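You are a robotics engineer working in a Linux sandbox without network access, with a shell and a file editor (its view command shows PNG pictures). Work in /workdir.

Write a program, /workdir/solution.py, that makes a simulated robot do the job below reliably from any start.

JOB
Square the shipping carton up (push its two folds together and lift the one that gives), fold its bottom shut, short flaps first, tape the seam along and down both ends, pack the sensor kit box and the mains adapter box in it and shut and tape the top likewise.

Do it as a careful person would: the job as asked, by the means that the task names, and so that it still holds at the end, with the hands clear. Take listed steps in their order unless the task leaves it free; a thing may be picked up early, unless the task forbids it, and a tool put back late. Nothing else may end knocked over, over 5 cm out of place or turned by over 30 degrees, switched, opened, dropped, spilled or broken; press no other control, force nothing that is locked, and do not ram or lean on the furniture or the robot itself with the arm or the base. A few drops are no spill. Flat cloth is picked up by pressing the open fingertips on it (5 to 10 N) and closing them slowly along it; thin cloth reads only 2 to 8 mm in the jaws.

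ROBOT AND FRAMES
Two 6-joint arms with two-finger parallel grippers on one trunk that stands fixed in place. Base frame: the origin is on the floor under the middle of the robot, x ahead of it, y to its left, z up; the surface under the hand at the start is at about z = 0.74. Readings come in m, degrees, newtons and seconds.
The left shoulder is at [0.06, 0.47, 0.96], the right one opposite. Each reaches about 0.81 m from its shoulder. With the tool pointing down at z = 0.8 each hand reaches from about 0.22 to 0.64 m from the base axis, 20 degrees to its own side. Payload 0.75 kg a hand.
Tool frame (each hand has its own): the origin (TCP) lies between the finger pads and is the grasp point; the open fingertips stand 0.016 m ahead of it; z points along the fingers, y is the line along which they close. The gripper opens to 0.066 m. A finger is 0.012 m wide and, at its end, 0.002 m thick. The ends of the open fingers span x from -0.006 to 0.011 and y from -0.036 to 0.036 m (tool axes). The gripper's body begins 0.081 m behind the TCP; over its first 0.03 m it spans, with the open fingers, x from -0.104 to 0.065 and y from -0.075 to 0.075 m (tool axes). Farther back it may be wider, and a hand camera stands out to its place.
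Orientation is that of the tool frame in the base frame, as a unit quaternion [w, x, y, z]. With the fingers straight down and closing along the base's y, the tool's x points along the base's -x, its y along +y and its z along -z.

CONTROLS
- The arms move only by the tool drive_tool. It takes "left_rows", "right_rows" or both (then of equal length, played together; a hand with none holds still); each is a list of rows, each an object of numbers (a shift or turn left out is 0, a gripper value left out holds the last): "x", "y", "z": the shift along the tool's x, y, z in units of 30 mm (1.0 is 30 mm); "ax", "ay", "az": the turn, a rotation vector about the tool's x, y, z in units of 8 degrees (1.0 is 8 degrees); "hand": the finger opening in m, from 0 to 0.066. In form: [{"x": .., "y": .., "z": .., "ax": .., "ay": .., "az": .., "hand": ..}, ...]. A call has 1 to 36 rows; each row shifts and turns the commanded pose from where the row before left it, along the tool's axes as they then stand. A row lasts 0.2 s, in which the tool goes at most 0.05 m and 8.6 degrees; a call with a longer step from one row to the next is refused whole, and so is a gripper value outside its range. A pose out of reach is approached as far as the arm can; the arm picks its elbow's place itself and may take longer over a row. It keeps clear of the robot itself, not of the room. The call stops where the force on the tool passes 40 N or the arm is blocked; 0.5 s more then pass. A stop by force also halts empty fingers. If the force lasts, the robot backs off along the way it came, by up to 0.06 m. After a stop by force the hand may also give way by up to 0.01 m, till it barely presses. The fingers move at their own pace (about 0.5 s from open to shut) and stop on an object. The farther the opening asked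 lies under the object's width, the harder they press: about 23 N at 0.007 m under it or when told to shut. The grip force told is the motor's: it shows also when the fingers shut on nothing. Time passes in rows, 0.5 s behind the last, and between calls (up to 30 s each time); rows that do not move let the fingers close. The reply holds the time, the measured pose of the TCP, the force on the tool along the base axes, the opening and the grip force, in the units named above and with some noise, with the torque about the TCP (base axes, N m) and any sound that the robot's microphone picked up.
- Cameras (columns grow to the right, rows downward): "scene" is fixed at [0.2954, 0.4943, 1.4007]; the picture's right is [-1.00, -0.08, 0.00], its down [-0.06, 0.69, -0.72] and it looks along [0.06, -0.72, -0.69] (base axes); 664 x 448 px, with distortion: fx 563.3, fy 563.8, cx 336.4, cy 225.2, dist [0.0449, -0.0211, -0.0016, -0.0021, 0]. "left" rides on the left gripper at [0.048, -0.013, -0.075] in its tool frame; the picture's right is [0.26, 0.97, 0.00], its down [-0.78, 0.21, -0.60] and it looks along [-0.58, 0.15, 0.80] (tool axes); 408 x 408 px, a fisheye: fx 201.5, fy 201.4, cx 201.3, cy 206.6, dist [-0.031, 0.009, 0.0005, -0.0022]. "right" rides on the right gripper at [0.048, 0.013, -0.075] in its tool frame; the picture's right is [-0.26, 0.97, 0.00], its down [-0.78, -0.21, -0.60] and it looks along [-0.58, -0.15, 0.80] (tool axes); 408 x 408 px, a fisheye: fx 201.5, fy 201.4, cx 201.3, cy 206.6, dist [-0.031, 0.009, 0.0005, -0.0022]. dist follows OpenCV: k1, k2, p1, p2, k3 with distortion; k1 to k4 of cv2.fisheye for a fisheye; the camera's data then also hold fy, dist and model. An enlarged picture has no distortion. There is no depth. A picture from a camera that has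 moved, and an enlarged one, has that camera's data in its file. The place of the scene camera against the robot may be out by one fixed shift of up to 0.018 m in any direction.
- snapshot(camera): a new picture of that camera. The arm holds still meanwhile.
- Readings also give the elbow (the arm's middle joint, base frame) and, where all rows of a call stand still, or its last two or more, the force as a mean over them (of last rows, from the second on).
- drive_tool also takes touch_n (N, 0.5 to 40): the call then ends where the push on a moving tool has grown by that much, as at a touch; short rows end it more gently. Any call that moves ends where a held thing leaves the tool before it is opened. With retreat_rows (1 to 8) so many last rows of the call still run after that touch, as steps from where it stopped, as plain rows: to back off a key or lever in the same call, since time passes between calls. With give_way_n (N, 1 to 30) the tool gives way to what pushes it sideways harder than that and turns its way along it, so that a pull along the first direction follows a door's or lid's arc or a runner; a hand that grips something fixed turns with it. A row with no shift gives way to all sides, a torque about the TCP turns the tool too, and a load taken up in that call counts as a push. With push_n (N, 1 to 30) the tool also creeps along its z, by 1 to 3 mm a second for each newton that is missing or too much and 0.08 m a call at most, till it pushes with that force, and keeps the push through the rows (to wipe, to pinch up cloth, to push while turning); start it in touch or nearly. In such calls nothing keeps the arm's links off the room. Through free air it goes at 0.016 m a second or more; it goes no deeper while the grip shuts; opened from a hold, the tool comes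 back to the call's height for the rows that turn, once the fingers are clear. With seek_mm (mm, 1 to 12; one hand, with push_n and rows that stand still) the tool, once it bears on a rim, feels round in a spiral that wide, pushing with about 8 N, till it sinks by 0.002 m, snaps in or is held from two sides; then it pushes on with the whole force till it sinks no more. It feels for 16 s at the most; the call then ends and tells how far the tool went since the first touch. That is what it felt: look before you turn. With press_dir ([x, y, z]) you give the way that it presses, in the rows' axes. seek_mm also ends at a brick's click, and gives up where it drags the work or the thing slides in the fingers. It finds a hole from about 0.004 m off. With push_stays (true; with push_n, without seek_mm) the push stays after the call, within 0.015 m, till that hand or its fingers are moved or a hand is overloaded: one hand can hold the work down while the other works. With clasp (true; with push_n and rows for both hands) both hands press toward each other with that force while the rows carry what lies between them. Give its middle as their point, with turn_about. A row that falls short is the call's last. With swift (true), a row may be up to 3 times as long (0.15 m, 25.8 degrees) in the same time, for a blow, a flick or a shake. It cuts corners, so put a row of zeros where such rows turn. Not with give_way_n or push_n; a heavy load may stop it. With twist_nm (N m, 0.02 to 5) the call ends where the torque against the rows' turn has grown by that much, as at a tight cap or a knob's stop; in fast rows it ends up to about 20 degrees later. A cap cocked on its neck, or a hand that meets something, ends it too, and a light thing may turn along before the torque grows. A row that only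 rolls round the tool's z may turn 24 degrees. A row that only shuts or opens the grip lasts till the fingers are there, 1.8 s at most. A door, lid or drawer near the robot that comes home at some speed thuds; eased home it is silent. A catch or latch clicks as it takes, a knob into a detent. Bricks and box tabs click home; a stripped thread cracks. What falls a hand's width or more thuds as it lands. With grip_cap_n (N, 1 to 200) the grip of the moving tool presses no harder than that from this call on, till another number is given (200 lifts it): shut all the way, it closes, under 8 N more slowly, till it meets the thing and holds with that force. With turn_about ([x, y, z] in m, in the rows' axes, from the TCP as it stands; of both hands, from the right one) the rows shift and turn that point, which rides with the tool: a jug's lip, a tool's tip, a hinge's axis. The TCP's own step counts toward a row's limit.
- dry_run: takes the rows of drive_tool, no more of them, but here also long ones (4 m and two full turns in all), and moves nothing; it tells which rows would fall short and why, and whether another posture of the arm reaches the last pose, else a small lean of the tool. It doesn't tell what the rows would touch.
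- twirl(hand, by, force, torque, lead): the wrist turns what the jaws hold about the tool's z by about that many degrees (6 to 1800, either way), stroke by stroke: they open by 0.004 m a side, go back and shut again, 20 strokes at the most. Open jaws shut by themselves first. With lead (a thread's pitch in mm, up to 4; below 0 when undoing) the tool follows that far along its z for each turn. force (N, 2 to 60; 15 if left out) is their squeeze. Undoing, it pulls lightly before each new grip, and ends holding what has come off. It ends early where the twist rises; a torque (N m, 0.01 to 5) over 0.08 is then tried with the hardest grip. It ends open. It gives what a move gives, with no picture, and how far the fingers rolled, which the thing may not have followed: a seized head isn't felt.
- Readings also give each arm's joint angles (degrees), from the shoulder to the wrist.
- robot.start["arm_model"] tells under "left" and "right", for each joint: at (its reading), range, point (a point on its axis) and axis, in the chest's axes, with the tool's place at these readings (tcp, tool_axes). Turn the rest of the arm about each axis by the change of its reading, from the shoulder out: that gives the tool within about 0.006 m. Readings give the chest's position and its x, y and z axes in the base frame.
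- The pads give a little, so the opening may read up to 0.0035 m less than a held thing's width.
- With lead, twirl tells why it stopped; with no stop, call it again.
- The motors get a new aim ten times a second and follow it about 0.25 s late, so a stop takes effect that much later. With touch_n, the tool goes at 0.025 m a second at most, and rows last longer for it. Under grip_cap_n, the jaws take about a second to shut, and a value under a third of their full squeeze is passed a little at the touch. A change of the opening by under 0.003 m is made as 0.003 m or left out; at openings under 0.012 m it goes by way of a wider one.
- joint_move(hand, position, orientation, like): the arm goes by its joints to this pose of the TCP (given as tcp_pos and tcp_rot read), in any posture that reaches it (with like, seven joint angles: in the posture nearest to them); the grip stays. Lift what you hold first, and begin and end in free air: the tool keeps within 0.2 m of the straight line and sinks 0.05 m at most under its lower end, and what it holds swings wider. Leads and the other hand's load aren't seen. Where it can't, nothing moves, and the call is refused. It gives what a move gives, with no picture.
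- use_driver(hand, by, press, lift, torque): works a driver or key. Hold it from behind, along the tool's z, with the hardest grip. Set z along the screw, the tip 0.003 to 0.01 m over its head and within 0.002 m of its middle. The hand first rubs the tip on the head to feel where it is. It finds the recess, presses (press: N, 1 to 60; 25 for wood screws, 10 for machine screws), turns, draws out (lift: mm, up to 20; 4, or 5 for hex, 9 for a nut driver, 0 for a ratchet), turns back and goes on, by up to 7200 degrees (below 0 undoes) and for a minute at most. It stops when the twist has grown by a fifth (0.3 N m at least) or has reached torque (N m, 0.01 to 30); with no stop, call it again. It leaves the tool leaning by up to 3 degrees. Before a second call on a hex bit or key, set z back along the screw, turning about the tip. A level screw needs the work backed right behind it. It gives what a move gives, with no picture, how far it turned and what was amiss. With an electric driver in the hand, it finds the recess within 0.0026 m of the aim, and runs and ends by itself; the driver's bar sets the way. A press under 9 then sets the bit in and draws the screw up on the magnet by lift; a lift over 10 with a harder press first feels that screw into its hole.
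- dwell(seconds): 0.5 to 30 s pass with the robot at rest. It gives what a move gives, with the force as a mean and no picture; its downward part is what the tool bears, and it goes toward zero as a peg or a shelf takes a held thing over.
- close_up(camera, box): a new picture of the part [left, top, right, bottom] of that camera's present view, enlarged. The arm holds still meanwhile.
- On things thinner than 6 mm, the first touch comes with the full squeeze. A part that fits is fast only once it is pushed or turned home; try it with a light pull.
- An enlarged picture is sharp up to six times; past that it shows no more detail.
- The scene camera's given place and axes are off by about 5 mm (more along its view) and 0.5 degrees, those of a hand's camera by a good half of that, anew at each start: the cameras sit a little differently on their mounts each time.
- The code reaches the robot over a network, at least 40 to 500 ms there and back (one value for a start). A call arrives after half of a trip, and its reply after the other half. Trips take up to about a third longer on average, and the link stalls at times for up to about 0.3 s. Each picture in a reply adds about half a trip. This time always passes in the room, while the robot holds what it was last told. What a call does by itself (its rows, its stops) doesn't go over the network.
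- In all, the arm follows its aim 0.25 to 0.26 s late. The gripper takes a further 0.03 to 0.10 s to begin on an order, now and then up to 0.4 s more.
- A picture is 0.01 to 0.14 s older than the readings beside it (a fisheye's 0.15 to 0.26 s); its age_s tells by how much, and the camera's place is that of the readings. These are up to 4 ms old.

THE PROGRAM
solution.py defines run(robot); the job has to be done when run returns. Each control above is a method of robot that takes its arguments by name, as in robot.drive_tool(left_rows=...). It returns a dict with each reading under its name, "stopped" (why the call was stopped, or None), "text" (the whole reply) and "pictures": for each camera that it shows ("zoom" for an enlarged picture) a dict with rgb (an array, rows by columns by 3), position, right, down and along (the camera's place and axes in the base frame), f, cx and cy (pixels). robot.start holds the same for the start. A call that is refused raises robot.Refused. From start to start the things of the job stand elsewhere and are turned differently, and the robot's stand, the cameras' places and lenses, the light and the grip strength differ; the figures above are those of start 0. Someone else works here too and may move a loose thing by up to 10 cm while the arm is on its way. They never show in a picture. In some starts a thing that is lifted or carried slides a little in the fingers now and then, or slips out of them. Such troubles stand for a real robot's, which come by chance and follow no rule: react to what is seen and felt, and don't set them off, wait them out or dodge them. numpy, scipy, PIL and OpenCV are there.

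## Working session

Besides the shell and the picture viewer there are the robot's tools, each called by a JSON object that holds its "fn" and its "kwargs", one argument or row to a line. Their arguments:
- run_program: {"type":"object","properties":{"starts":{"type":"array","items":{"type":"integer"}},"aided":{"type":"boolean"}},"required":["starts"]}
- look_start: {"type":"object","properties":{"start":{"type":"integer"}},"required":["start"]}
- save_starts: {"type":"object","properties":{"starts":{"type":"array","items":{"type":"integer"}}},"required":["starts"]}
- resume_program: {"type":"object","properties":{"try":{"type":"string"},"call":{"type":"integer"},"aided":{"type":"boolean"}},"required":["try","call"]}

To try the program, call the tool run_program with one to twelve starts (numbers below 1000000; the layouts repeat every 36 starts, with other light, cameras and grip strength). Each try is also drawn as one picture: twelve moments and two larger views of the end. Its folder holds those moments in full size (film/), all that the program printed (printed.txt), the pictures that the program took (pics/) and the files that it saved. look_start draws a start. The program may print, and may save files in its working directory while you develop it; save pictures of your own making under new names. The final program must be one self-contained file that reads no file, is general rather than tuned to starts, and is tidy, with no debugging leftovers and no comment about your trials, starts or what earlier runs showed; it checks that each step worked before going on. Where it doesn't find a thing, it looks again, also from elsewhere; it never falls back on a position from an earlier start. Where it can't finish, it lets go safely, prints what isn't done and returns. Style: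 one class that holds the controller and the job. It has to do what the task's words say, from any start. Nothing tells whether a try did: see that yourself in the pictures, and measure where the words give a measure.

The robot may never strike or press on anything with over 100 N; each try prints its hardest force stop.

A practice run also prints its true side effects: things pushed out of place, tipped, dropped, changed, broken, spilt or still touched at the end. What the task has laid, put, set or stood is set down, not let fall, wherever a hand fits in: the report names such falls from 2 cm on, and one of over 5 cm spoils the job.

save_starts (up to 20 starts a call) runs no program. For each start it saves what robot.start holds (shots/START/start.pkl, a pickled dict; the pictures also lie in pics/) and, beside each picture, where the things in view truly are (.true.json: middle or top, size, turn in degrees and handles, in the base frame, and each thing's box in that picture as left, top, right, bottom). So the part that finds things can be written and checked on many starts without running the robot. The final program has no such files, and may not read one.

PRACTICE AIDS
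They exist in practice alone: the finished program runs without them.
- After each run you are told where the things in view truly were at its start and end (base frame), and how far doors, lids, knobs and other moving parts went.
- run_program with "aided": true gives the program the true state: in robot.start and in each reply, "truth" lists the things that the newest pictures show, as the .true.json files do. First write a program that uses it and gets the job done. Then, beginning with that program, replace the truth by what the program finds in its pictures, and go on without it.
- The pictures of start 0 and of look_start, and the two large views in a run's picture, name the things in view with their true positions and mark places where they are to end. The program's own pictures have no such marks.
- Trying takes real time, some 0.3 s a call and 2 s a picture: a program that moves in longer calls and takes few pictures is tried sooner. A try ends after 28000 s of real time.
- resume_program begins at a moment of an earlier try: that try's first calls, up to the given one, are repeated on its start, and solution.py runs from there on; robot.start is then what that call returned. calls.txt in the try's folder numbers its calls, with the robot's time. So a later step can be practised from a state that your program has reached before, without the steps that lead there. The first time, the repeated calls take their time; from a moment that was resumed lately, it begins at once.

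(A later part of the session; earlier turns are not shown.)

```bash
cd /workdir && cat src/f_tape.py; cat go.sh; cat dev/all.py dev/aid.py dev/harness.py; cat tmp/ed.py tmp/t1.py
```

```text
class Tape(Job):
    # ---- taping

    def gun_choice(self, centre, yaw):
        G = turn(2, yaw)
        options = [("right", [(centre + G @ GRASP + Z * up, turn(2, skew) @ G @ GUN_TOOL) for up in (0.07, 0, 0.1)],
                    0.9 ** abs(skew)) for skew in (0, 3, -3, 6, -6, 9, -9)]
        return self.choose(options, [GUN, "handle", "table", "load"], 0.06)

    def hold_gun(self, offset, axes):
        self.gun_in_hand = offset, axes
        self.hold("right", GUN, offset, axes, GUN_BALLS)
        self.working_point["right"] = offset + axes @ ROLLER

    def see_gun_in_hand(self):
        """Measure how the gun sits in the fingers."""
        view = dict(self.look("right"), slopes=np.zeros((6, 12)))
        (p, R), (offset, axes) = self.pose("right"), self.gun_in_hand

        def held(v):
            spin = axes @ rotation(np.radians(v[3:]))
            return offset + axes @ (v[:3] + GRASP) - spin @ GRASP, spin

        values, quality = self.locate([view], lambda v: gun_shape(p + R @ held(v)[0], R @ held(v)[1]),
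                                      np.zeros(6), (0.006, 0.001, 0.004, 1.5, 6, 1.5))
        if 'DRAW' in globals(): print('   in hand', values * (1000, 1000, 1000, 1, 1, 1), round(quality, 2))
        if quality > 0.5:
            self.hold_gun(*held(values))

    def take_gun(self):
        for _ in range(4):
            self.approach(self.gun_choice(*self.things[GUN]), grip=0.06)
            if self.recheck(GUN, [self.look("right")]) < 0.02:
                break
        self.note("pick " + GUN)
        hand, way = self.gun_choice(*self.things[GUN])[:2]
        require(hand, "the tape gun lies out of reach")
        self.go(0.015, right=blend(way[0], way[1], 0.6))
        self.settle("right")
        self.go(0.01, right=way[1])
        self.settle("right")
        self.grip(right=0)
        if abs(self.opening("right") - 0.0215) > 0.004:
            self.release("right", 0.06)
            raise Trouble("the grip on the tape gun missed")
        self.hold_gun(-GUN_TOOL.T @ GRASP, GUN_TOOL.T)
        self.gun_home = self.gun_home or self.things[GUN]
        del self.solids[GUN], self.solids["handle"]
        self.go(0.015, right=way[2])

    def return_gun(self):
        """Lay the gun back. Its head droops in the fingers, and is turned level again as it meets the table."""
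        centre, yaw = self.gun_home
        hand, way, bend, score = self.gun_choice(centre, yaw)
        self.approach((hand, way and way[::-1], bend, score))
        self.note("gun over")
        self.go(0.008, right=way[1], push={"right": -2 * Z})
        self.release("right", 0.06)
        self.note_place(GUN, (*centre[:2], yaw))
        self.gun_home = None
        self.go(0.015, right=way[0], push={"right": np.zeros(3)})

    def roller_at(self, along, up, lean):
        """The right hand's pose with the roller's axle at a place over the seam and the handle leaning ahead."""
        t, w = self.carton[1].T[:2]
        offset, axes = self.gun_in_hand
        tool = rotation(w * np.radians(lean)) @ np.column_stack([-Z, -t, w]) @ axes.T
        return self.spot(along, 0, up) - tool @ (offset + axes @ ROLLER), tool

    def holding_choice(self):
        """A way for the left hand to press both long flaps down, then to move aside and hold the carton by its rim."""
        yaw = self.place[2] + 180
        ways = [[tips_at(self.spot(along, across, HIGH_HINGE + SKIN + up), aim(yaw + swing, pitch))
                 for along, across, up, swing, pitch in ((0.01, 0, 0.08, 0, first), (0.01, 0, 0.04, 0, first), (0.01, 0, 0, 0, first),
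                                                         (0.01, 0, 0.03, 0, first), (0.07, -0.03, 0.048, 0, first),
                                                         (0.055, -0.052, 0.033, -48, 45), (0.055, -0.052, 0, -48, 45),
                                                         (0.055, -0.06, 0.05, -48, 45))] for first in (50, 57, 44)]
        return self.on_carton("left", ways, 0.06, [1, 0.9, 0.8])

    def taping_choice(self):
        return self.on_carton("right", [[self.roller_at(*stage[:3]) for stage in TAPE_ON + TAPE_OFF + TAPE_CLEAR]], 0.02)

    def taping_place(self):
        """The place and turn of the carton at which both arms can best tape it."""
        start, best = self.place.copy(), (0, None)
        sagged = GUN_TOOL.T @ turn(1, 10)
        self.gun_in_hand = -sagged @ GRASP, sagged
        for yaw, y, x in product((127, 122, 132), (-0.155, -0.135, -0.175), self.station() + vec(0, 0.025, -0.025)):
            self.place_carton(self.stance, x, y, yaw)
            score = min(self.taping_choice()[3], self.holding_choice()[3], 8)
            if score > best[0]:
                score = min(score, *(choice[3] for choice in self.carry_choices(start, self.place, 0.01)))
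                if 'DRAW' in globals(): print('   station', self.place, round(score, 1))
                best = max(best, (score, (x, y, yaw)), key=lambda option: option[0])
            if best[0] >= 8:
                break
        self.place_carton(self.stance, *start)
        if best[1] is None:
            raise Trouble("no room to tape the carton")
        return best[1]

    def roll(self, stages):
        """Take the roller through its stages. While the tape hangs on the carton, only a lost gun ends this."""
        t, bend = self.carton[1][:, 0], np.sign(self.target["right"][4])
        for along, up, lean, ahead, upward in stages:
            for change in (0, -2, 2, -4, 4, -7, 7):
                try:
                    self.go(0.006, right=self.roller_at(along, up, lean + change), push={"right": ahead * t + upward * Z})
                    break
                except Trouble:
                    require(not self.has_lost("right"), "the tape gun has slipped out")
                    if self.inverse("right", self.roller_at(along, up, lean + change), bend) is not None:
                        break
            self.note(f"roll {along} {up} {lean} {change}")

    def lay_strip(self):
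        """Lay one strip up the right end, along the seam and down the left end; tells whether it is in one piece."""
        self.approach(self.taping_choice(), exactly=False)
        hold = self.approach(self.holding_choice(), grip=0.06)["left"]
        self.go(0.01, left=hold[1])
        self.go(0.008, left=hold[2], push={"left": -10 * Z})
        self.place_carton(self.stance, *self.place, near=90, far=90)
        self.note("held")
        self.see_gun_in_hand()
        self.roll(TAPE_ON[:1])
        self.settle("right")
        self.roll(TAPE_ON[1:4])
        self.heard = ""
        self.roll(TAPE_ON[4:])
        self.go(0.015, left=hold[3], push={"left": np.zeros(3)})
        self.go(0.015, {"left": 0}, left=hold[4:6])
        self.go(0.008, left=hold[6], push={"left": -11 * Z})
        self.roll(TAPE_OFF)
        self.mark('laid')
        return "snap" not in self.heard

    def cut(self):
        """Lean the gun back onto its blade and draw it away; the roll is heard if the tape still hangs on."""
        for more in (0, 3, 6):
            self.roll([(along, up, lean - more, *push) for along, up, lean, *push in TAPE_CUT])
            self.heard = ""
            self.roll(TAPE_CLEAR[:1])
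            if "rip" not in self.heard.rpartition("snap")[2]:
                break
        self.roll(TAPE_CLEAR[1:])
        self.shift(0.015, left=Z * 0.05)

    def shows_tape(self, views):
        """Whether the tape's colour lies on both long flaps all along the seam, and down both ends."""
        seam = [(along, HIGH_HINGE + SKIN, across) for along in np.linspace(-0.09, 0.09, 5) for across in (-0.008, 0.008)]
        ends = [(side * (LONG + SKIN), up, 0) for side in (-1, 1) for up in (0.035, 0.02)]
        points = np.array([[self.spot(along, across, up) for across in (on, -0.05, 0.05)] for along, up, on in seam + ends])
        amber = [tints(view, points)[..., 2] @ (1, -0.5, -0.5) * in_sight(view, points[:, 0]) for view in views]
        if 'DRAW' in globals(): print('   tape', np.max(amber, 0).round(2))
        return np.max(amber, 0).min() > 0.12

    def tape(self):
        self.carry(self.taping_place())
        self.mark('carried')
        self.take_gun()
        whole = self.lay_strip()
        self.cut()
        self.return_gun()
        views = self.see_carton()
        require(whole, "the tape was cut short")
        require(min(self.flaps["near"], self.flaps["far"]) > 68 and self.shows_tape(views), "the tape doesn't lie right")
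        self.place_carton(self.stance, *self.place, near=90, far=90)

    # ---- the job

    def recover(self):
        """After a mishap, get both hands free and empty, and see how things stand."""
        lost = {h: thing["name"] for h, thing in self.held.items() if self.has_lost(h)}
        for hand in lost:
            self.release(hand)
        self.back_off()
        for hand, thing in list(self.held.items()):
            if thing["name"] == GUN:
                self.return_gun()
            else:
                self.put_on_deck(hand)
        for name in lost.values():
            self.find(name)
        if self.stance in ("inverted", "upright"):
            self.see_carton()

    def succeeds(self, what, step):
        for attempt in range(5):
            try:
                if attempt:
                    self.recover()
                step()
                return True
            except Trouble as trouble:
                print(f"Could not {what}: {trouble}.")
                self.note("trouble")
        with suppress(Trouble):
            self.recover()
        return False

    def steps(self):
        return [("look over the table", self.survey),
                (f"set the {ADAPTER} aside", partial(self.park, ADAPTER)),
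                (f"set the {KIT} aside", partial(self.park, KIT)),
                ("square the carton up", self.square_up),
                ("stand it on its top", self.stand_up),
                ("fold its bottom shut", self.shut_bottom),
                ("tape its bottom", self.tape),
                ("turn it over", self.turn_over),
                (f"pack the {ADAPTER}", partial(self.pack, ADAPTER)),
                (f"pack the {KIT}", partial(self.pack, KIT)),
                ("fold its top shut", self.shut_top),
                ("tape its top", self.tape)]

    def work(self):
        steps = self.steps()
        while steps and self.succeeds(*steps[0]):
            self.mark(steps[0][0])
            del steps[0]
        for hand in HANDS:
            with suppress(Trouble):
                self.stand_by(hand)
        print("Not done: " + "; ".join(what for what, _ in steps) + "." if steps else "The carton is packed and taped.")
#!/bin/bash
# go.sh SRC FIRST UPTO [verbose] [pre python] [post python]
cat > /workdir/solution.py <<F
exec(open('/workdir/dev/all.py').read())
def run(robot):
    d=D(robot); d.dev_init(${1:+'$1'}); d.verbose=tuple('$4'.split())
    $5
    d.do('$2','$3')
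    $6
F
mkdir -p /workdir/hist; cat /workdir/src/*.py > /workdir/hist/$(date +%d%H%M%S).py
import builtins
def print(*a,**k):
    with open('log.txt','a') as f: builtins.print(*a,file=f,**k)
for f in ('src/a_geom','src/b_see','src/c_arm','src/d_sight','src/e_job','src/f_tape','dev/harness','dev/aid'): exec(compile(open(f'/workdir/{f}.py').read(),f'/workdir/{f}.py','exec'))
import traceback
NAMES='survey parkA parkK popped stood shut1 taped1 flipped A K shut2 taped2'.split()
class D(Aid,DevMixin,Tape):
    def do(d,first=None,upto=None):
        "first = first step to run"
        S=list(zip(NAMES,d.steps()))
        try:
            for n,(what,f) in S[NAMES.index(first) if first else 0:NAMES.index(upto)+1 if upto else None]:
                if not d.succeeds(what,f): print('GAVE UP',n); break
                d.mark(n)
            else:
                if not upto: d.stand_by(*HANDS); print('ALL DONE')
        except Exception: print(''.join(traceback.format_exc().splitlines(True)[-9:]))
        d.save()
class Aid:
    verbose=()
    use_truth=True
    def note(s,tag):
        if tag.startswith('pick '): print('  ',s.err(tag[5:])); return
        if tag=='trouble': print('   at call',s._n,s.state['time_s'],[l.split(', in ')[1].split()[0] for l in traceback.format_exc().split('\n') if ', in ' in l][1:]); return
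        if tag=='pack': print('  ',s.err(PACK),s.things[PACK][0][:2],round(s.things[PACK][1])); return
        if not any(tag.startswith(v) for v in s.verbose): return
        if tag.startswith('gun'): s.call('snapshot',camera='scene'); g=s.T('red tape gun'); print(tag,g['centre'],g['handles'],g['yaw'],g['tilt'],s.state['right_force']); return
        if tag.startswith('roll'): return s.true_roller(tag)
        s.fl(tag); print('      ',*[f"{h[0]} dp={((s.pose(h)[0]-s.goal(h)[0])*1000).round()} F={np.round(s.state[h+'_force'])} w={s.opening(h)}" for h in HANDS])
        if tag.startswith('lower'): b=s._truth[tag[6:]]; print('    box',((vec(*b['centre'])-s.carton[0])@s.carton[1]*1000).round(),b['tilt'])
    def true_carton(s,stance=None,T=None,near=None):
        T=T or s._truth; stance=stance or s.stance; near=s.place[2] if near is None else near
        g=lambda k,f='centre':np.array(T['shipping carton '+k][f])
        t=g('left wall')-g('right wall'); c=(g('left wall')+g('right wall'))/2; yaw=bearing(t)
        swap=abs(wrap(yaw-near))>90; yaw=near+wrap(yaw-near,180)
        part='top' if stance=='upright' else 'bottom'
        a={k:float(T.get(f'shipping carton {k} {part} flap',{}).get('now',np.nan)) for k in('left','right','front','back')}
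        front=(g('back wall')-c)@heading(yaw+90)<0 if stance!='lying' else True
        b=g('back wall')-c; sh=np.degrees(np.arcsin(np.clip(b@heading(yaw)/WIDE,-1,1)))*(-1 if front else 1)
        return vec(c[0],c[1],yaw,sh,a['right' if swap else 'left'],a['left' if swap else 'right'],a['front' if front else 'back'],a['back' if front else 'front'])
    def seen(s,values,quality,guess):
        q=np.round(quality if len(quality)<4 else [len(quality),max(quality)],2)
        try: t=s.true_carton()
        except KeyError: print(f'[{s._n}] {s.stance[:3]}',values.round(3)[:2],values[2:].round().astype(int),q); return
        k=vec(1000,1000,1,1,1,1,1,1); I=lambda v:' '.join(f'{x:.0f}' for x in v)
        print(f'[{s._n}] {s.stance[:3]} true {I(t*k)} | guess {I(((guess-t)*k)[:3])} | fit {I((values-t)*k)}',q)
        s._views[-1]['carton']=(s.stance,guess,t)
    def true_gun(s):
        from scipy.optimize import least_squares
        s.call('snapshot',camera='scene'); g=s.T('red tape gun'); H=vec(*g['handles'][0]); p,R=s.pose('right'); G0=R@s.gun_in_hand[1]
        def res(v):
            G=rotation(v)@G0
            return np.r_[(G@(0.0933,0.0172,0)-(vec(*g['centre'])-H))/0.0005,(np.degrees(np.arccos(G[2,2]))-g['tilt'])/0.4,wrap(bearing(G[:,0])-g['yaw'])*np.hypot(*G[:2,0])/0.4,v/0.1]
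        return H,rotation(least_squares(res,np.zeros(3)).x)@G0,G0
    def true_roller(s,tag=''):
        H,G,G0=s.true_gun(); p,R=s.pose('right')
        r=H+G@ROLLER; nom=p+R@s.working_point['right']; c,y=s.tbox(); C=turn(2,s.place[2]+wrap(y-s.place[2],180))
        I=lambda v:' '.join(f'{x:.0f}' for x in v)
        print(f'[{s._n}]',tag[5:],'| true',I((r-c)@C*1000),'axle t,z',I(np.degrees(G[:,2]@C)[[0,2]]),'| read',I((nom-s.carton[0])@s.carton[1]*1000),'axle',I(np.degrees(G0[:,2]@s.carton[1])[[0,2]]),'| piv',I(np.degrees(rotvec(G0.T@G))),'F',I(vec(*s.state['right_force'])@C),'car',I((c-s.carton[0])@C*1000),round(wrap(y-s.place[2],180)),s.heard[getattr(s,'_h',0):]); s._h=len(s.heard)
# dev-only helpers, exec'd after the src files
import pickle,glob,os,sys,time
np.set_printoptions(precision=4,suppress=True,linewidth=220)
OUT=[]
def DRAW(views,counts,D,M):
  k=0; OUT.clear()
  for view,n in zip(views,counts):
    im=cv2.resize(np.clip(view['colour'][:,:,::-1]-12,0,255).astype('u1'),None,fx=2,fy=2,interpolation=cv2.INTER_CUBIC)
    if n:
      for (a,b,_),nn,dd,mm in zip(*view['drawn'],D[k:k+n],M[k:k+n]):
        a,b=(a*0.75+b*0.25+nn*dd+0.25)*2,(b*0.75+a*0.25+nn*dd+0.25)*2
        cv2.line(im,tuple((a*16).astype(int)),tuple((b*16).astype(int)),(0,255,0) if mm>0.3 else (255,0,255),1,cv2.LINE_AA,4)
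    OUT.append(im); k+=n
TN={GUN:'red tape gun'}
def packtruth(T):
    b=T['shipping carton back wall']['centre']; l=T['shipping carton left wall']['centre']
    y=bearing(vec(*b)-l); c=vec(*b)-heading(y)*0.075
    return vec(c[0],c[1],y)
class DevMixin:
    _n=0
    def dev_init(s,src=None):
        s._truth={}; s._marks={}; s._views=[]; s._note(s.robot.start); s._t0=time.time()
        if src:
            M=pickle.load(open(sorted(glob.glob(f'/workdir/runs/{src}*/marks.pkl'),key=len)[0],'rb')); t=min(M,key=lambda k:abs(k-s.robot.start['time_s']))
            print('restored',M[t]['_name'],t,s.robot.start['time_s']); s.__dict__.update(pickle.loads(M[t]['d'])); s._marks={k:v for k,v in M.items() if k<=t}
            pickle.dump(s._marks,open('marks.pkl','wb'))
    def _note(s,r):
        for t in r.get('truth',[]) or []: s._truth[t['name']]=dict(t,_n=s._n)
    def call(s,name,**k):
        s._n+=1
        r=super().call(name,**k); s._note(r)
        ex=[l for l in r['text'].split('\n') if l and not l.startswith(('time_s','left_','right_','chest','left joints allow','right joints allow','stops so far')) and name not in ('close_up','snapshot','dry_run','joint_move')]
        if ex and not (all(l.startswith('heard: rip') and 'snap' not in l for l in ex)): print(f'  !![{s._n}]',' / '.join(ex)[:200])
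        return r
    def look(s,hand):
        v=super().look(hand); v['n']=s._n
        s._views.append(dict(v,colour=np.clip(v['colour']-12+0.5,0,255).astype('u1'),truth=dict(s._truth),stance=getattr(s,'stance',None)))
        return v
    def save(s): pickle.dump(s._views,open('views.pkl','wb'))
    def mark(s,name):
        d={k:v for k,v in s.__dict__.items() if k not in('robot','state','_marks','_views','_t0','note','call')}; d['_w']={h:s.opening(h) for h in HANDS}
        s._marks[s.state['time_s']]={'_name':name,'d':pickle.dumps(d)}
        pickle.dump(s._marks,open('marks.pkl','wb')); s.save(); print(f'== MARK {name} call {s._n} t={s.state["time_s"]} real={time.time()-s._t0:.0f}')
    def show(s,tag='',hs=HANDS):
        for h in ([hs] if isinstance(hs,str) else hs):
            p,R=s.pose(h); pc,Rc=s.goal(h)
            print(f"[{s._n}] {tag} {h[0]} tip={s.tips(h).round(3)} dp={((p-pc)*1000).round()} F={np.round(s.state[h+'_force'])} w={s.opening(h)} q={s.joints(h).round()}")
    def T(s,k): return s._truth['shipping carton '+k] if 'shipping carton '+k in s._truth else s._truth[k]
    def tbox(s):
        W={k:s._truth.get(f'shipping carton {k} wall') for k in('left','right','back')}
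        if not (W['left'] and W['right']): return np.zeros(3),0
        a,b=vec(*W['left']['centre']),vec(*W['right']['centre'])
        return (a+b)/2,bearing(a-b)
    def fl(s,tag='',snap=True):
        if 'truth' not in s.state and not s._truth: return
        if snap: s.call('snapshot',camera='scene')
        g=lambda k:s._truth.get('shipping carton '+k,{}).get('now',-99)
        c,y=s.tbox()
        part='top' if getattr(s,'stance','')=='upright' else 'bottom'
        print(f"[{s._n}] {tag} wall {g('left wall'):.0f}",*[f"{k[0]}{g(f'{k} {part} flap'):.0f}" for k in('left','right','front','back')],f"c={c.round(3)} yaw={y:.0f} tilt={s._truth.get('shipping carton',{}).get('tilt')}",end='')
    def true_place(s,name):
        if name==PACK: return packtruth(s._truth)
        t=s._truth[TN.get(name,name)]; return vec(*(t['handles'][0] if name==GUN else t['centre'])[:2],t['yaw'])
    def err(s,name):
        try:
            c,y=s.things[name]; t=s.true_place(name); return f"{name[:6]} err {((c[:2]-t[:2])*1000).round()} {wrap(y-t[2],180 if name in BOXES else 360):.1f}"
        except KeyError: return name+' ?'
    def zoom(s,P,half=70,cam='scene'):
        sys.path.insert(0,'/workdir/dev'); import lib
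        if cam!='scene' or not hasattr(s,'_scene'):
            c=s.call('snapshot',camera=cam)['pictures'][cam]
            if cam=='scene': s._scene=c
        else: c=s._scene
        H,W=c['rgb'].shape[:2]; u=lib.project(c,np.array(P))[0]; hx=half*W/H
        u=np.clip(u,[hx,half],[W-1-hx,H-1-half])
        return s.call('close_up',camera=cam,box=[int(b) for b in (u[0]-hx,u[1]-half,u[0]+hx,u[1]+half)])['pictures']['zoom']
def sub(path, pairs):
    s=open(path).read()
    for a,b in pairs:
        assert s.count(a)==1,(path,a,s.count(a))
        s=s.replace(a,b)
    open(path,'w').write(s)
def swap(path,start,end,new):
    s=open(path).read(); a=s.index(start); b=s.index(end,a) if end else len(s)
    open(path,'w').write(s[:a]+new+s[b:])
A,B,C,S,J,T=['src/'+n+'.py' for n in ('a_geom','b_see','c_arm','d_sight','e_job','f_tape')]
import pickle,glob
exec(open('/workdir/dev/all.py').read())
class F: start=pickle.load(open('/workdir/shots/0/start.pkl','rb'))
def load(run,name):
    d=D(F); M=pickle.load(open(sorted(glob.glob(f'/workdir/runs/{run}*/marks.pkl'),key=len)[0],'rb')); t=[k for k in M if M[k]['_name']==name][-1]; d.__dict__.update(pickle.loads(M[t]['d'])); return d
```

View /workdir/start0/pics/000_scene.png

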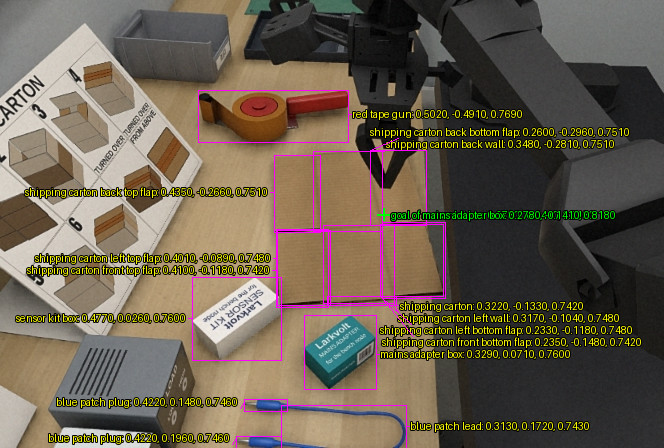

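```bash
cd /workdir && ls runs | tail -20; ls runs/094_start3; cat runs/094_start3/printed.txt | cut -c1-200 | head -120
```

```text
088_start9
089_start9
090_start9
091_start9
092_start9
093_start9
094_start0
094_start1
094_start12
094_start17
094_start24
094_start3
094_start30
094_start7
095_start12
096_start1
097_start1
098_start1
099_start1
100_start30
calls.txt
film
film.png
marks.pkl
pics
printed.txt
solution.py
views.pkl
== MARK survey call 22 t=31.9 real=35
   recheck mains adapter box [ 0.5729  0.1347 -0.7593] 0.95
   mains  err [7. 2.] 1.2
== MARK parkA call 41 t=66.5 real=65
   recheck sensor kit box [  0.4277   0.1624 173.3803] 0.95
   sensor err [5. 1.] 0.4
== MARK parkK call 61 t=96.8 real=96
   recheck flat carton [  0.3558  -0.1242 -60.8995] 0.63
   flat c err [6. 1.] 1.3 [ 0.3558 -0.1242] -61
   recheck flat carton [  0.3944  -0.0363 -89.6384] 0.66
   flat c err [5. 1.] 1.3 [ 0.3944 -0.0363] -90
== MARK lined call 75 t=124.3 real=128
[106] lyi true 389 -13 89 25 0 0 0 0 | guess 5 7 1 | fit 4 1 -0 0 1 0 6 1 [0.63]
== MARK popped call 106 t=172.9 real=186
[122] inv true 377 2 89 7 0 0 0 0 | guess 13 -2 1 | fit 1 4 1 1 1 -2 1 0 [0.65 0.25]
== MARK stood call 122 t=217.9 real=239
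[141] inv true 378 5 90 2 113 114 -1 -1 | guess -0 1 0 | fit -0 1 1 0 -1 -2 1 -3 [0.65 0.61]
== MARK short call 141 t=245.7 real=274
[159] inv true 384 8 85 3 94 95 24 48 | guess -6 -3 6 | fit 4 -7 1 -2 17 19 23 -1 [0.62 0.48]
== MARK shut1 call 159 t=274.2 real=301
   station [  0.39   -0.155 127.   ] 8
[173] inv true 386 -150 127 2 94 95 24 48 | guess 4 -5 0 | fit 5 4 1 1 20 14 29 -3 [0.59 0.36]
== MARK carried call 173 t=301.2 real=327
   recheck tape gun [ 0.3738 -0.5409 15.7379] 0.88
   tape g err [15.  0.] 0.7
   in hand [ 0.4918  0.3752  3.9566 -0.3536 11.7917 -0.0051] 0.83
[195] roll -0.16 -0.012 -20 0 true [-156.  -26.  -29.] read [-157.   10.  -26.] F [ 3.  6. -6.] carton [ 1. 49.  1.] 2
[200] roll -0.135 -0.012 -20 0 true [-137.  -43.  -11.] read [-136.   -5.   -9.] F [-5. -6. -4.] carton [ 1. 49.  1.] 2
[202] roll -0.1213 -0.012 -20 0 true [-125.  -41.  -12.] read [-121.   -2.   -8.] F [-9. -5. -4.] carton [ 1. 49.  1.] 2
[204] roll -0.1213 0.05 -20 0 true [-124.  -41.   48.] read [-117.   -1.   54.] F [-4.  0. -9.] carton [ 1. 49.  1.] 2
[206] roll -0.1213 0.069 -20 0 true [-119.  -41.   69.] read [-114.   -2.   74.] F [-0. -0. -8.] carton [ 1. 49.  1.] 2
[208] roll -0.105 0.07 -15 0 true [-117.  -39.   66.] read [-111.    1.   71.] F [-7. -5. -3.] carton [ 1. 49.  1.] 2
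[210] roll -0.095 0.0648 -10 0 true [-110.  -37.   65.] read [-107.    2.   67.] F [-6. -4.  3.] carton [ 1. 49.  1.] 2
[212] roll -0.06 0.0648 0 0 true [-109.  -34.   65.] read [-82.   5.  67.] F [-8. -4.  4.] carton [13. 49.  1.] 1
[214] roll -0.02 0.0648 15 0 true [-112.  -43.   68.] read [-72.   5.  62.] F [-17.   4.  -8.] carton [17. 58.  1.] 0
[219] roll 0.07 0.0648 28 0 true [-109.  -84.   80.] read [ 9. -4. 63.] F [-17. -13.  -7.] carton [85. 76.  1.] -46
  !![220] stopped in row 10 (right hand): the arm was blocked; the commanded pose is now the measured one
[221] roll 0.097 0.0648 38 0 true [-106.  -87.   83.] read [ 6. -1. 67.] F [ 3. -4. -2.] carton [81. 85. -0.] -47
  !![222] stopped in row 15 (right hand): the arm was blocked; the commanded pose is now the measured one
[223] roll 0.111 0.065 46 0 true [-106.  -89.   74.] read [-1. -3. 67.] F [ 5. -2. -2.] carton [88. 83.  1.] -47
  !![224] stopped in row 21 (right hand): the arm was blocked; the commanded pose is now the measured one
[225] roll 0.1218 0.054 53 0 true [-102.  -91.   89.] read [ 7. -7. 77.] F [11. -1.  2.] carton [92. 87.  1.] -49
  !![226] stopped in row 22 (right hand): the arm was blocked; the commanded pose is now the measured one
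[227] roll 0.1213 0.047 58 0 true [-98. -95.  97.] read [  9. -12.  82.] F [12.  1.  5.] carton [94. 92.  1.] -51
  !![228] stopped in row 21 (right hand): the arm was blocked; the commanded pose is now the measured one
[229] roll 0.1213 0.035 62 0 true [ -98. -100.   98.] read [  9. -16.  81.] F [13. -1.  4.] carton [97. 94.  1.] -52
  !![230] stopped in row 23 (right hand): the arm was blocked; the commanded pose is now the measured one
[231] roll 0.1213 0.016 62 0 true [ -94. -104.   98.] read [ 13. -24.  79.] F [ 8. -0.  9.] carton [97. 99.  0.] -53
== MARK laid call 231 t=398.5 real=461
[233] roll 0.1213 0.007 62 0 true [ -91. -106.  109.] read [ 33. -25.  47.] F [-10. -16.  17.] carton [ 96. 101.  -1.] -54
[235] roll 0.1213 0.008 52 0 true [ -89. -101.   90.] read [ 46. -18.  44.] F [ 1. -9. 14.] carton [ 95. 102.  -1.] -54
[237] roll 0.1213 0.009 44 0 true [-83. -97.  76.] read [ 55. -17.  42.] F [ 2. -7. 14.] carton [ 95. 102.  -1.] -54
[239] roll 0.1213 0.009 37 0 true [-75. -99.  72.] read [ 65. -21.  42.] F [ 2. -7. 17.] carton [ 95. 102.  -1.] -54
  !![240] stopped in row 7 (right hand): the arm was blocked; the commanded pose is now the measured one
[241] roll 0.155 0.014 38 0 true [ -67. -100.   71.] read [ 62. -30.  54.] F [2. 1. 9.] carton [ 97. 103.  -1.] -54
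[243] roll 0.15 0.09 25 0 true [-37. -89.  77.] read [98. -9. 80.] F [ -6. -13.  -9.] carton [ 79. 137.   1.] -72
[246] roll -0.08 0.11 0 0 true [-106. -185.   63.] read [-70.   8.  85.] F [-3.  5. -8.] carton [ 89. 116.   1.] -59
[264] inv true 312 -70 65 2 94 95 23 19 | guess 79 -77 62 | fit -8 33 89 -2 21 15 67 69 [144.     0.57]
   tape [ 0.    0.    0.   -0.    0.    0.   -0.   -0.   -0.   -0.   -0.02  0.01  0.    0.  ]
Could not tape its bottom: the tape doesn't lie right.
   at call 264 479.0 ['tape', 'require']
[272] inv true 312 -70 65 2 94 95 23 19 | guess -8 33 89 | fit -9 32 89 -3 21 15 67 70 [0.61 0.61]
   station [  0.39   -0.155 127.   ] 0.0
   station [  0.415  -0.155 127.   ] 0.0
   station [  0.365  -0.155 127.   ] 0.1
   station [  0.39   -0.175 127.   ] 0.1
   station [  0.415  -0.175 127.   ] 0.1
   station [  0.365  -0.175 127.   ] 1.1
   station [  0.39   -0.155 132.   ] 3.5
   station [  0.365  -0.155 132.   ] 8
[292] inv true 363 -86 235 2 95 94 20 23 | guess 2 -68 -103 | fit -29 61 -87 -2 20 16 74 68 [12.    0.59]
[312] inv true 360 -81 237 2 95 94 20 23 | guess 5 -74 -105 | fit -29 58 -87 -1 20 16 76 70 [0.16 0.53]
[332] inv true 362 -78 237 2 95 94 20 23 | guess 3 -78 -105 | fit -29 58 -87 0 20 17 77 70 [0.17 0.55]
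== MARK carried call 332 t=648.5 real=765
   recheck tape gun [ 0.3818 -0.5394 15.3895] 0.41
   recheck tape gun [ 0.3968 -0.5361 15.7027] 0.93
   tape g err [14.  4.] 0.7
   in hand [ 4.5635  0.3151  4.3625 -0.3631 10.9893  0.0478] 0.8
[361] roll -0.16 -0.012 -20 0 true [-24.  99. -31.] read [-159.   11.  -30.] F [ 9. -7. -6.] carton [33. 56.  1.] 87
[367] roll -0.135 -0.012 -20 0 true [-32.  91. -13.] read [-140.   -1.  -12.] F [-6.  7. -4.] carton [33. 45.  1.] 89
[369] roll -0.1213 -0.012 -20 0 true [-33.  92. -16.] read [-126.   -1.   -9.] F [-10.  10.  -3.] carton [23. 40.  1.] 85
[371] roll -0.1213 0.05 -20 0 true [-31.  92.  43.] read [-122.    2.   52.] F [ 7.  0. -9.] carton [21. 38.  1.] 83
[373] roll -0.1213 0.069 -20 0 true [-32.  89.  70.] read [-120.    1.   79.] F [10. -5. -9.] carton [21. 38.  1.] 83
[375] roll -0.105 0.07 -15 0 true [-33.  88.  68.] read [-121.   -0.   74.] F [-10.   9.   1.] carton [21. 38.  1.] 83
[377] roll -0.095 0.0648 -10 0 true [-25.  91.  49.] read [-117.    8.   55.] F [-10.   9.  -1.] carton [21. 38.  1.] 83
[379] roll -0.06 0.0648 0 0 true [-21.  91.  49.] read [-97.  14.  52.] F [-11.  10.  -1.] carton [25. 36.  1.] 82
[381] roll -0.02 0.0648 15 0 true [ 21. -37.  61.] read [-4.  9. 59.] F [ 3.  1. -4.] carton [35. 37.  1.] 81
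[386] roll 0.07 0.0648 28 0 true [ 16. -75.  28.] read [78.  8. 55.] F [ 4.  8. -6.] carton [53.  9. 27.] 67
[388] roll 0.097 0.0648 38 0 true [ 22. -83.  15.] read [97.  6. 54.] F [ 2. 12. -7.] carton [65. 11. 39.] 59
[390] roll 0.111 0.065 46 0 true [ 26. -88.   7.] read [110.   4.  58.] F [ 4. 13. -6.] carton [72. 11. 51.] 55
[392] roll 0.1218 0.054 53 0 true [ 28. -88.  -4.] read [113.   2.  51.] F [ 2. 15. -6.] carton [76. 13. 54.] 52
[394] roll 0.1213 0.047 58 0 true [ 29. -76.   8.] read [97.  2. 49.] F [ 1.  1. -3.] carton [63. 12. 40.] 54
[396] roll 0.1213 0.035 62 0 true [ 27. -76.  -6.] read [89.  1. 37.] F [ 2. 11. -5.] carton [64. 18. 40.] 51
[398] roll 0.1213 0.016 62 0 true [ 25. -82. -21.] read [91. -1. 18.] F [-1. -5.  1.] carton [69. 27. 36.] 49
== MARK laid call 398 t=737.5 real=898
[400] roll 0.1213 0.007 62 0 true [ 26. -80. -22.] read [91. -1. 13.] F [ 0. -4.  2.] carton [68. 28. 35.] 48
[402] roll 0.1213 0.008 52 0 true [ 39. -84. -20.] read [93.  1. 11.] F [ -2. -12.  -2.] carton [63. 31. 34.] 52
[404] roll 0.1213 0.009 44 0 true [ 45. -87. -13.] read [90.  0. 15.] F [ -3. -12.   1.] carton [57. 31. 34.] 56
[406] roll 0.1213 0.009 37 0 true [ 48. -84. -13.] read [93. -0. 12.] F [-4. -9. -2.] carton [55. 26. 32.] 58
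[408] roll 0.155 0.014 38 0 true [  95. -115.  -17.] read [160.   1.  12.] F [ 1. 11. -6.] carton [65. 26. 32.] 47
[410] roll 0.15 0.09 25 0 true [  92. -109.   57.] read [157.   4.  85.] F [-0. -2. -7.] carton [65. 26. 32.] 47
[413] roll -0.08 0.11 0 0 true [ 39.  79. 135.] read [-79.   1. 116.] F [  8.  -1. -10.] carton [  3.   1. -16.] 80
  !![421] left hand out of reach, approached as far as the arm can: row 8 (row 8: the arm can't take that pose from this posture; short by 0.003 m and 1.0 degrees)
Could not tape its bottom: can't find the carton.
   at call 431 820.0 ['tape', 'see_carton']
[439] inv true 333 -23 230 -15 95 94 42 22 | guess 0 3 -80 | fit -104 106 -76 19 20 18 54 66 [150.     0.44]
   station [  0.39   -0.155 127.   ] 0.0
   station [  0.415  -0.155 127.   ] 0.0
   station [  0.365  -0.155 127.   ] 0.1
   station [  0.39   -0.175 127.   ] 0.1
   station [  0.415  -0.175 127.   ] 0.1
   station [  0.365  -0.175 127.   ] 1.1
   station [  0.39   -0.155 132.   ] 3.5
   station [  0.365  -0.155 132.   ] 8
[455] inv true 508 -258 258 -3 93 93 22 42 | guess -143 104 -126 | fit -380 434 -78 6 22 19 77 46 [150.     0.44]
  !![456] left hand out of reach, approached as far as the arm can: row 8 (row 8: the arm would meet the robot's body; short by 0.018 m and 3.0 degrees)
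Could not tape its bottom: no hand can reach.
   at call 457 906.0 ['tape', 'carry', 'clasp', 'approach']
  !![458] left hand out of reach, approached as far as the arm can: row 1 (row 1: the arm would meet the robot's body; short by 0.014 m and 1.0 degrees)
  !![459] left hand out of reach, approached as far as the arm can: row 1 (row 1: the arm would meet the robot's body; short by 0.009 m and 0.0 degrees)
```

```bash
cd /workdir && for r in 094_start1 094_start30; do echo $r; grep -E "roll|in hand|tape \[" runs/$r/printed.txt | cut -c1-130 | awk 'NR<=44' | sed 's/  */ /g' | grep -vE "roll (-0.135|-0.105|0.097|0.1213 0.008|0.1213 0.009|0.15|-0.08)"; done; echo; cat runs/098_start1/log.txt | cut -c1-170 | tail -32
```

```text
094_start1
 in hand [ 2.3067 0.2462 1.2987 -0.2274 12.5381 -0.1507] 0.83
[193] roll -0.16 -0.012 -20 0 true [-163. 8. -25.] read [-161. 10. -25.] F [ 4. 7. -6.] carton [8. 5. 1.] -1
[199] roll -0.1213 -0.012 -20 0 true [-124. -1. -13.] read [-118. 1. -11.] F [-7. -6. -3.] carton [8. 5. 1.] -1
[201] roll -0.1213 0.05 -20 0 true [-123. -1. 49.] read [-117. 2. 51.] F [-4. 0. -8.] carton [8. 5. 1.] -1
[203] roll -0.1213 0.069 -20 0 true [-119. -2. 70.] read [-113. 0. 72.] F [ 1. 0. -9.] carton [8. 5. 1.] -1
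[207] roll -0.095 0.0648 -10 0 true [-89. -1. 69.] read [-88. 1. 69.] F [-2. -4. 4.] carton [8. 5. 1.] -1
[209] roll -0.06 0.0648 0 0 true [-51. 3. 69.] read [-52. 4. 69.] F [-3. -4. 7.] carton [8. 5. 1.] -1
[211] roll -0.02 0.0648 15 0 true [-11. 4. 69.] read [-13. 3. 69.] F [-3. 3. 4.] carton [8. 5. 1.] -1
[216] roll 0.07 0.0648 28 0 true [74. 5. 68.] read [74. 2. 68.] F [-5. 4. 3.] carton [8. 5. 1.] -1
[220] roll 0.111 0.065 46 0 true [126. 11. 54.] read [121. 7. 58.] F [-7. 6. -8.] carton [8. 5. 1.] -1
[222] roll 0.1218 0.054 53 0 true [126. 11. 41.] read [122. 6. 43.] F [-10. 9. -6.] carton [8. 5. 1.] -1
[224] roll 0.1213 0.047 58 0 true [125. 11. 30.] read [114. 5. 40.] F [-7. 9. -6.] carton [8. 5. 1.] -1
[226] roll 0.1213 0.035 62 0 true [125. 9. 14.] read [113. 4. 28.] F [-6. 7. -6.] carton [8. 5. 1.] -1
[228] roll 0.1213 0.016 62 0 true [126. 8. -7.] read [113. 3. 8.] F [10. -4. -2.] carton [8. 5. 1.] -1
[230] roll 0.1213 0.007 62 0 true [125. 9. -16.] read [113. 4. -2.] F [-6. 6. -5.] carton [8. 5. 1.] -1
 tape [0.52 0.55 0.55 0.55 0.54 0.57 0.56 0.6 0.56 0.6 0.57 0.35 0.49 0.5 ]
 in hand [-1.1875 0.0799 -1.1383 -0.2595 4.9315 -0.0994] 0.86
[457] roll -0.16 -0.012 -20 0 true [-160. 12. -23.] read [-163. 10. -25.] F [ 3. 6. -4.] carton [ 3. 3. -0.] -1
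[464] roll -0.1213 -0.012 -20 0 true [-124. 3. -11.] read [-120. -0. -9.] F [-9. -5. -5.] carton [ 3. 3. -0.] -1
[466] roll -0.1213 0.05 -20 0 true [-124. 1. 47.] read [-115. 1. 52.] F [-4. 1. -8.] carton [ 3. 3. -0.] -1
[468] roll -0.1213 0.069 -20 0 true [-112. 2. 71.] read [-111. 1. 73.] F [-0. 0. -8.] carton [ 3. 3. -0.] -1
[472] roll -0.095 0.0648 -10 0 true [-83. 4. 69.] read [-86. 4. 68.] F [-3. -4. 4.] carton [ 3. 3. -0.] -1
[474] roll -0.06 0.0648 0 0 true [-43. 6. 69.] read [-50. 6. 68.] F [-2. -5. 6.] carton [ 3. 3. -0.] -1
[476] roll -0.02 0.0648 15 0 true [-14. 7. 69.] read [-22. 5. 69.] F [-6. 3. 8.] carton [ 3. 3. -0.] -1
[481] roll 0.07 0.0648 28 0 true [69. 15. 68.] read [72. 6. 65.] F [-4. 3. 5.] carton [ 3. 2. -0.] -1
[485] roll 0.111 0.065 46 0 true [127. 26. 49.] read [117. 16. 51.] F [-4. 3. -4.] carton [ 3. 2. -0.] -1
[487] roll 0.1218 0.054 53 0 true [129. 22. 36.] read [118. 14. 40.] F [-7. 5. -4.] carton [ 3. 2. -0.] -1
[489] roll 0.1213 0.047 58 0 true [124. 22. 28.] read [108. 14. 38.] F [-4. 6. -4.] carton [ 2. 2. -0.] -1
[491] roll 0.1213 0.035 62 0 true [125. 21. 14.] read [108. 13. 26.] F [-4. 5. -3.] carton [ 2. 2. -0.] -1
[493] roll 0.1213 0.016 62 0 true [123. 19. -2.] read [108. 13. 9.] F [ 5. -0. -1.] carton [ 2. 2. -0.] -1
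[495] roll 0.1213 0.007 62 0 true [125. 19. -14.] read [108. 12. -2.] F [ 4. 1. -2.] carton [ 2. 2. -0.] -1
094_start30
 in hand [ 0.5027 0.6461 2.9965 0.2623 12.2449 -0.1667] 0.86
[200] roll -0.16 -0.012 -20 0 true [-157. 4. -25.] read [-158. 9. -26.] F [ 4. 7. -5.] carton [-0. 0. 1.] 0
[207] roll -0.1213 -0.012 -20 0 true [-123. -5. -10.] read [-120. -1. -9.] F [-9. -6. -4.] carton [-0. 0. 1.] 0
[209] roll -0.1213 0.05 -20 0 true [-123. -3. 51.] read [-117. 1. 54.] F [-3. 1. -8.] carton [-0. 0. 1.] 0
[211] roll -0.1213 0.069 -20 0 true [-116. -5. 71.] read [-112. -1. 73.] F [-0. -1. -7.] carton [-0. 0. 1.] 0
[215] roll -0.095 0.0648 -10 0 true [-88. -1. 70.] read [-88. 1. 69.] F [-3. -6. 2.] carton [-0. 0. 1.] 0
[217] roll -0.06 0.0648 0 0 true [-51. 1. 70.] read [-52. 4. 68.] F [-2. -6. 5.] carton [-0. 0. 1.] 0
[219] roll -0.02 0.0648 15 0 true [-8. 2. 70.] read [-10. 4. 68.] F [-2. 5. 1.] carton [-0. 0. 1.] 0
[224] roll 0.07 0.0648 28 0 true [80. 1. 68.] read [76. 2. 67.] F [-4. 4. 2.] carton [-0. 2. 1.] 0
[228] roll 0.111 0.065 46 0 true [124. 6. 56.] read [120. 8. 54.] F [-9. 7. -7.] carton [-0. 2. 1.] 0
[230] roll 0.1218 0.054 53 0 true [125. 3. 47.] read [121. 5. 47.] F [-10. 7. -6.] carton [-0. 2. 1.] 0
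[232] roll 0.1213 0.047 58 0 true [125. 3. 35.] read [113. 4. 43.] F [-6. 7. -6.] carton [-0. 2. 1.] 0
[234] roll 0.1213 0.035 62 0 true [125. 2. 20.] read [113. 3. 30.] F [-6. 7. -5.] carton [-0. 2. 1.] 0
[236] roll 0.1213 0.016 62 0 true [125. 0. 4.] read [113. 2. 13.] F [ 5. -0. -1.] carton [-0. 2. 1.] 0
[238] roll 0.1213 0.007 62 0 true [125. 1. -6.] read [113. 2. 4.] F [ 5. -1. -1.] carton [-0. 2. 1.] 0
 tape [0.5 0.54 0.53 0.56 0.56 0.59 0.57 0.59 0.56 0.56 0.54 0.55 0.51 0.49]
 in hand [ 7.007 0.4831 0.9147 0.2796 12.6978 0.2553] 0.86
[579] roll -0.16 -0.012 -20 0 true [-157. 9. -22.] read [-158. 11. -24.] F [ 3. 5. -4.] carton [-1. -0. -0.] 0
[586] roll -0.1213 -0.012 -20 0 true [-124. -3. -10.] read [-120. -3. -9.] F [-8. -6. -5.] carton [-1. -0. -0.] 0
[588] roll -0.1213 0.05 -20 0 true [-122. -2. 51.] read [-116. -1. 52.] F [-5. -0. -9.] carton [-1. -0. -0.] 0
[590] roll -0.1213 0.069 -20 0 true [-116. -3. 69.] read [-113. -1. 70.] F [-0. -0. -9.] carton [-1. -0. -0.] 0
[594] roll -0.095 0.0648 -10 0 true [-87. -0. 69.] read [-87. 1. 67.] F [-3. -6. 2.] carton [-1. -0. -0.] 0
[596] roll -0.06 0.0648 0 0 true [-45. 3. 69.] read [-49. 4. 67.] F [-1. -5. 4.] carton [-1. -0. -0.] 0
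[598] roll -0.02 0.0648 15 0 true [-8. 1. 69.] read [-12. 2. 67.] F [-3. 3. 3.] carton [-1. -0. -0.] 0
[603] roll 0.07 0.0648 28 0 true [81. 4. 69.] read [78. 3. 66.] F [-5. 5. 4.] carton [-1. -0. -0.] 0
[607] roll 0.111 0.065 46 0 true [128. 8. 52.] read [122. 9. 51.] F [-9. 7. -5.] carton [-2. 0. -0.] 0
[609] roll 0.1218 0.054 53 0 true [132. 7. 43.] read [125. 6. 42.] F [-11. 7. -4.] carton [-2. -0. -0.] 0
[611] roll 0.1213 0.047 58 0 true [125. 6. 34.] read [112. 6. 40.] F [-8. 9. -4.] carton [-3. -0. -0.] 0
[613] roll 0.1213 0.035 62 0 true [126. 4. 21.] read [112. 4. 28.] F [-9. 7. -3.] carton [-3. -0. -0.] 0
[615] roll 0.1213 0.016 62 0 true [125. 3. 1.] read [112. 4. 10.] F [ 6. -1. -2.] carton [-3. -0. -0.] 0
[617] roll 0.1213 0.007 62 0 true [125. 3. -8.] read [112. 4. 1.] F [ 4. -0. -2.] carton [-3. -0. -0.] 0

   recheck tape gun [ 0.408  -0.5007 20.9713] 0.93
   tape g err [14. -4.] -0.0
   in hand [-0.7833  0.3693 -0.7084 -0.3754  9.5659 -0.1846] 0.86
[458] -0.16 -0.012 -20 0 | true -159 13 -23 axle t,z -2 2 | read -162 11 -24 axle -0 2 | piv -0 -0 0 F 3 5 -4 car 3 3 -0 -1 
[462] -0.135 -0.012 -20 0 | true -135 2 -11 axle t,z -1 0 | read -137 1 -13 axle 0 -0 | piv 0 -0 0 F -4 -6 -5 car 3 3 -0 -1 
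[464] -0.1213 -0.012 -20 0 | true -123 3 -12 axle t,z -1 0 | read -120 2 -10 axle 0 0 | piv 0 0 2 F -8 -5 -5 car 3 3 -0 -1  rip
  !![465] heard: snap, rip, rip
[466] -0.1213 0.05 -20 0 | true -124 -1 48 axle t,z 2 -0 | read -115 3 53 axle 0 0 | piv 2 1 4 F -4 -0 -8 car 3 3 -0 -1  snap, rip, rip
[468] -0.1213 0.069 -20 0 | true -115 -2 70 axle t,z 0 -1 | read -112 2 73 axle 0 0 | piv 1 1 2 F -0 -0 -8 car 3 3 -0 -1 
[470] -0.105 0.07 -15 0 | true -96 -2 71 axle t,z -0 -1 | read -94 2 73 axle -0 0 | piv 1 1 2 F -3 -6 -4 car 3 3 -0 -1 
[472] -0.095 0.0648 -10 0 | true -86 0 69 axle t,z 0 -1 | read -88 4 69 axle -0 -0 | piv 1 1 1 F -4 -5 3 car 3 3 -0 -1  rip
[474] -0.06 0.0648 0 0 | true -47 5 69 axle t,z -2 -1 | read -51 6 68 axle -0 -0 | piv -0 1 1 F -2 -4 4 car 3 3 -0 -1  rip, rip
[476] -0.02 0.0648 15 0 | true -14 2 70 axle t,z 1 -2 | read -20 4 69 axle 2 -1 | piv 1 1 1 F -4 4 7 car 3 3 -0 -1  rip, rip
== MARK mid call 476 t=826.8 real=75
[481] 0.07 0.0648 28 0 | true 71 10 68 axle t,z -1 -0 | read 72 4 66 axle -0 -0 | piv 0 -0 4 F -6 3 4 car 3 3 -0 -1  rip rip, rip, rip, rip
== MARK edge call 481 t=838.6 real=94
[483] 0.097 0.0648 38 0 | true 92 10 68 axle t,z -0 -0 | read 95 5 63 axle -0 0 | piv 1 -0 5 F -6 4 3 car 3 3 -0 -1  rip
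[485] 0.111 0.065 46 0 | true 109 11 67 axle t,z -2 0 | read 109 8 61 axle -0 1 | piv 1 1 5 F -7 5 1 car 3 2 -0 -1  rip
[487] 0.1218 0.054 53 0 | true 128 10 38 axle t,z -2 -0 | read 119 11 42 axle 0 2 | piv 1 2 0 F -10 6 -5 car 3 2 -0 -1 
[489] 0.1213 0.047 58 0 | true 124 9 28 axle t,z -3 2 | read 109 10 40 axle 1 3 | piv -1 2 -3 F -5 6 -5 car 2 2 -0 -1  rip
[491] 0.1213 0.035 62 0 | true 125 7 14 axle t,z -3 2 | read 109 10 27 axle 1 3 | piv -0 3 -3 F -5 7 -3 car 2 2 -0 -1  rip
[493] 0.1213 0.016 62 0 | true 125 7 -4 axle t,z -3 2 | read 109 9 10 axle 1 3 | piv -1 3 -4 F 4 -0 -2 car 2 2 -0 -1 
== MARK laid call 493 t=850.2 real=120
[495] 0.1213 0.007 62 0 | true 125 6 -14 axle t,z -2 1 | read 109 9 0 axle 1 3 | piv 0 3 -4 F 4 0 -2 car 2 2 -0 -1 
  !![496] heard: snap, rip
[497] 0.1213 0.008 52 0 | true 122 8 -14 axle t,z -3 1 | read 106 12 -2 axle 1 3 | piv 0 3 -3 F 11 -6 -6 car 2 2 -0 -1  snap, rip
[499] 0.1213 0.009 44 0 | true 124 9 -10 axle t,z -3 1 | read 105 12 0 axle 1 3 | piv -1 3 -4 F 11 -6 -5 car 2 2 -0 -1 
[501] 0.1213 0.009 37 0 | true 130 8 -6 axle t,z -3 0 | read 110 12 3 axle 0 2 | piv -0 3 -4 F 10 -4 -4 car 2 2 -0 -1 
[503] 0.155 0.014 38 0 | true 178 11 -3 axle t,z -4 0 | read 158 13 6 axle -0 2 | piv -1 3 -4 F -8 6 -6 car 2 2 -0 -1 
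  !![504] heard: snap
[505] 0.15 0.09 25 0 | true 178 10 76 axle t,z -4 -1 | read 157 12 81 axle -1 1 | piv -1 3 -4 F 7 -7 -4 car 2 2 -0 -1  snap
[508] -0.08 0.11 0 0 | true -58 -2 111 axle t,z -1 -3 | read -73 7 109 axle -0 0 | piv 1 3 -2 F 2 6 -6 car 2 2 -0 -1 
```

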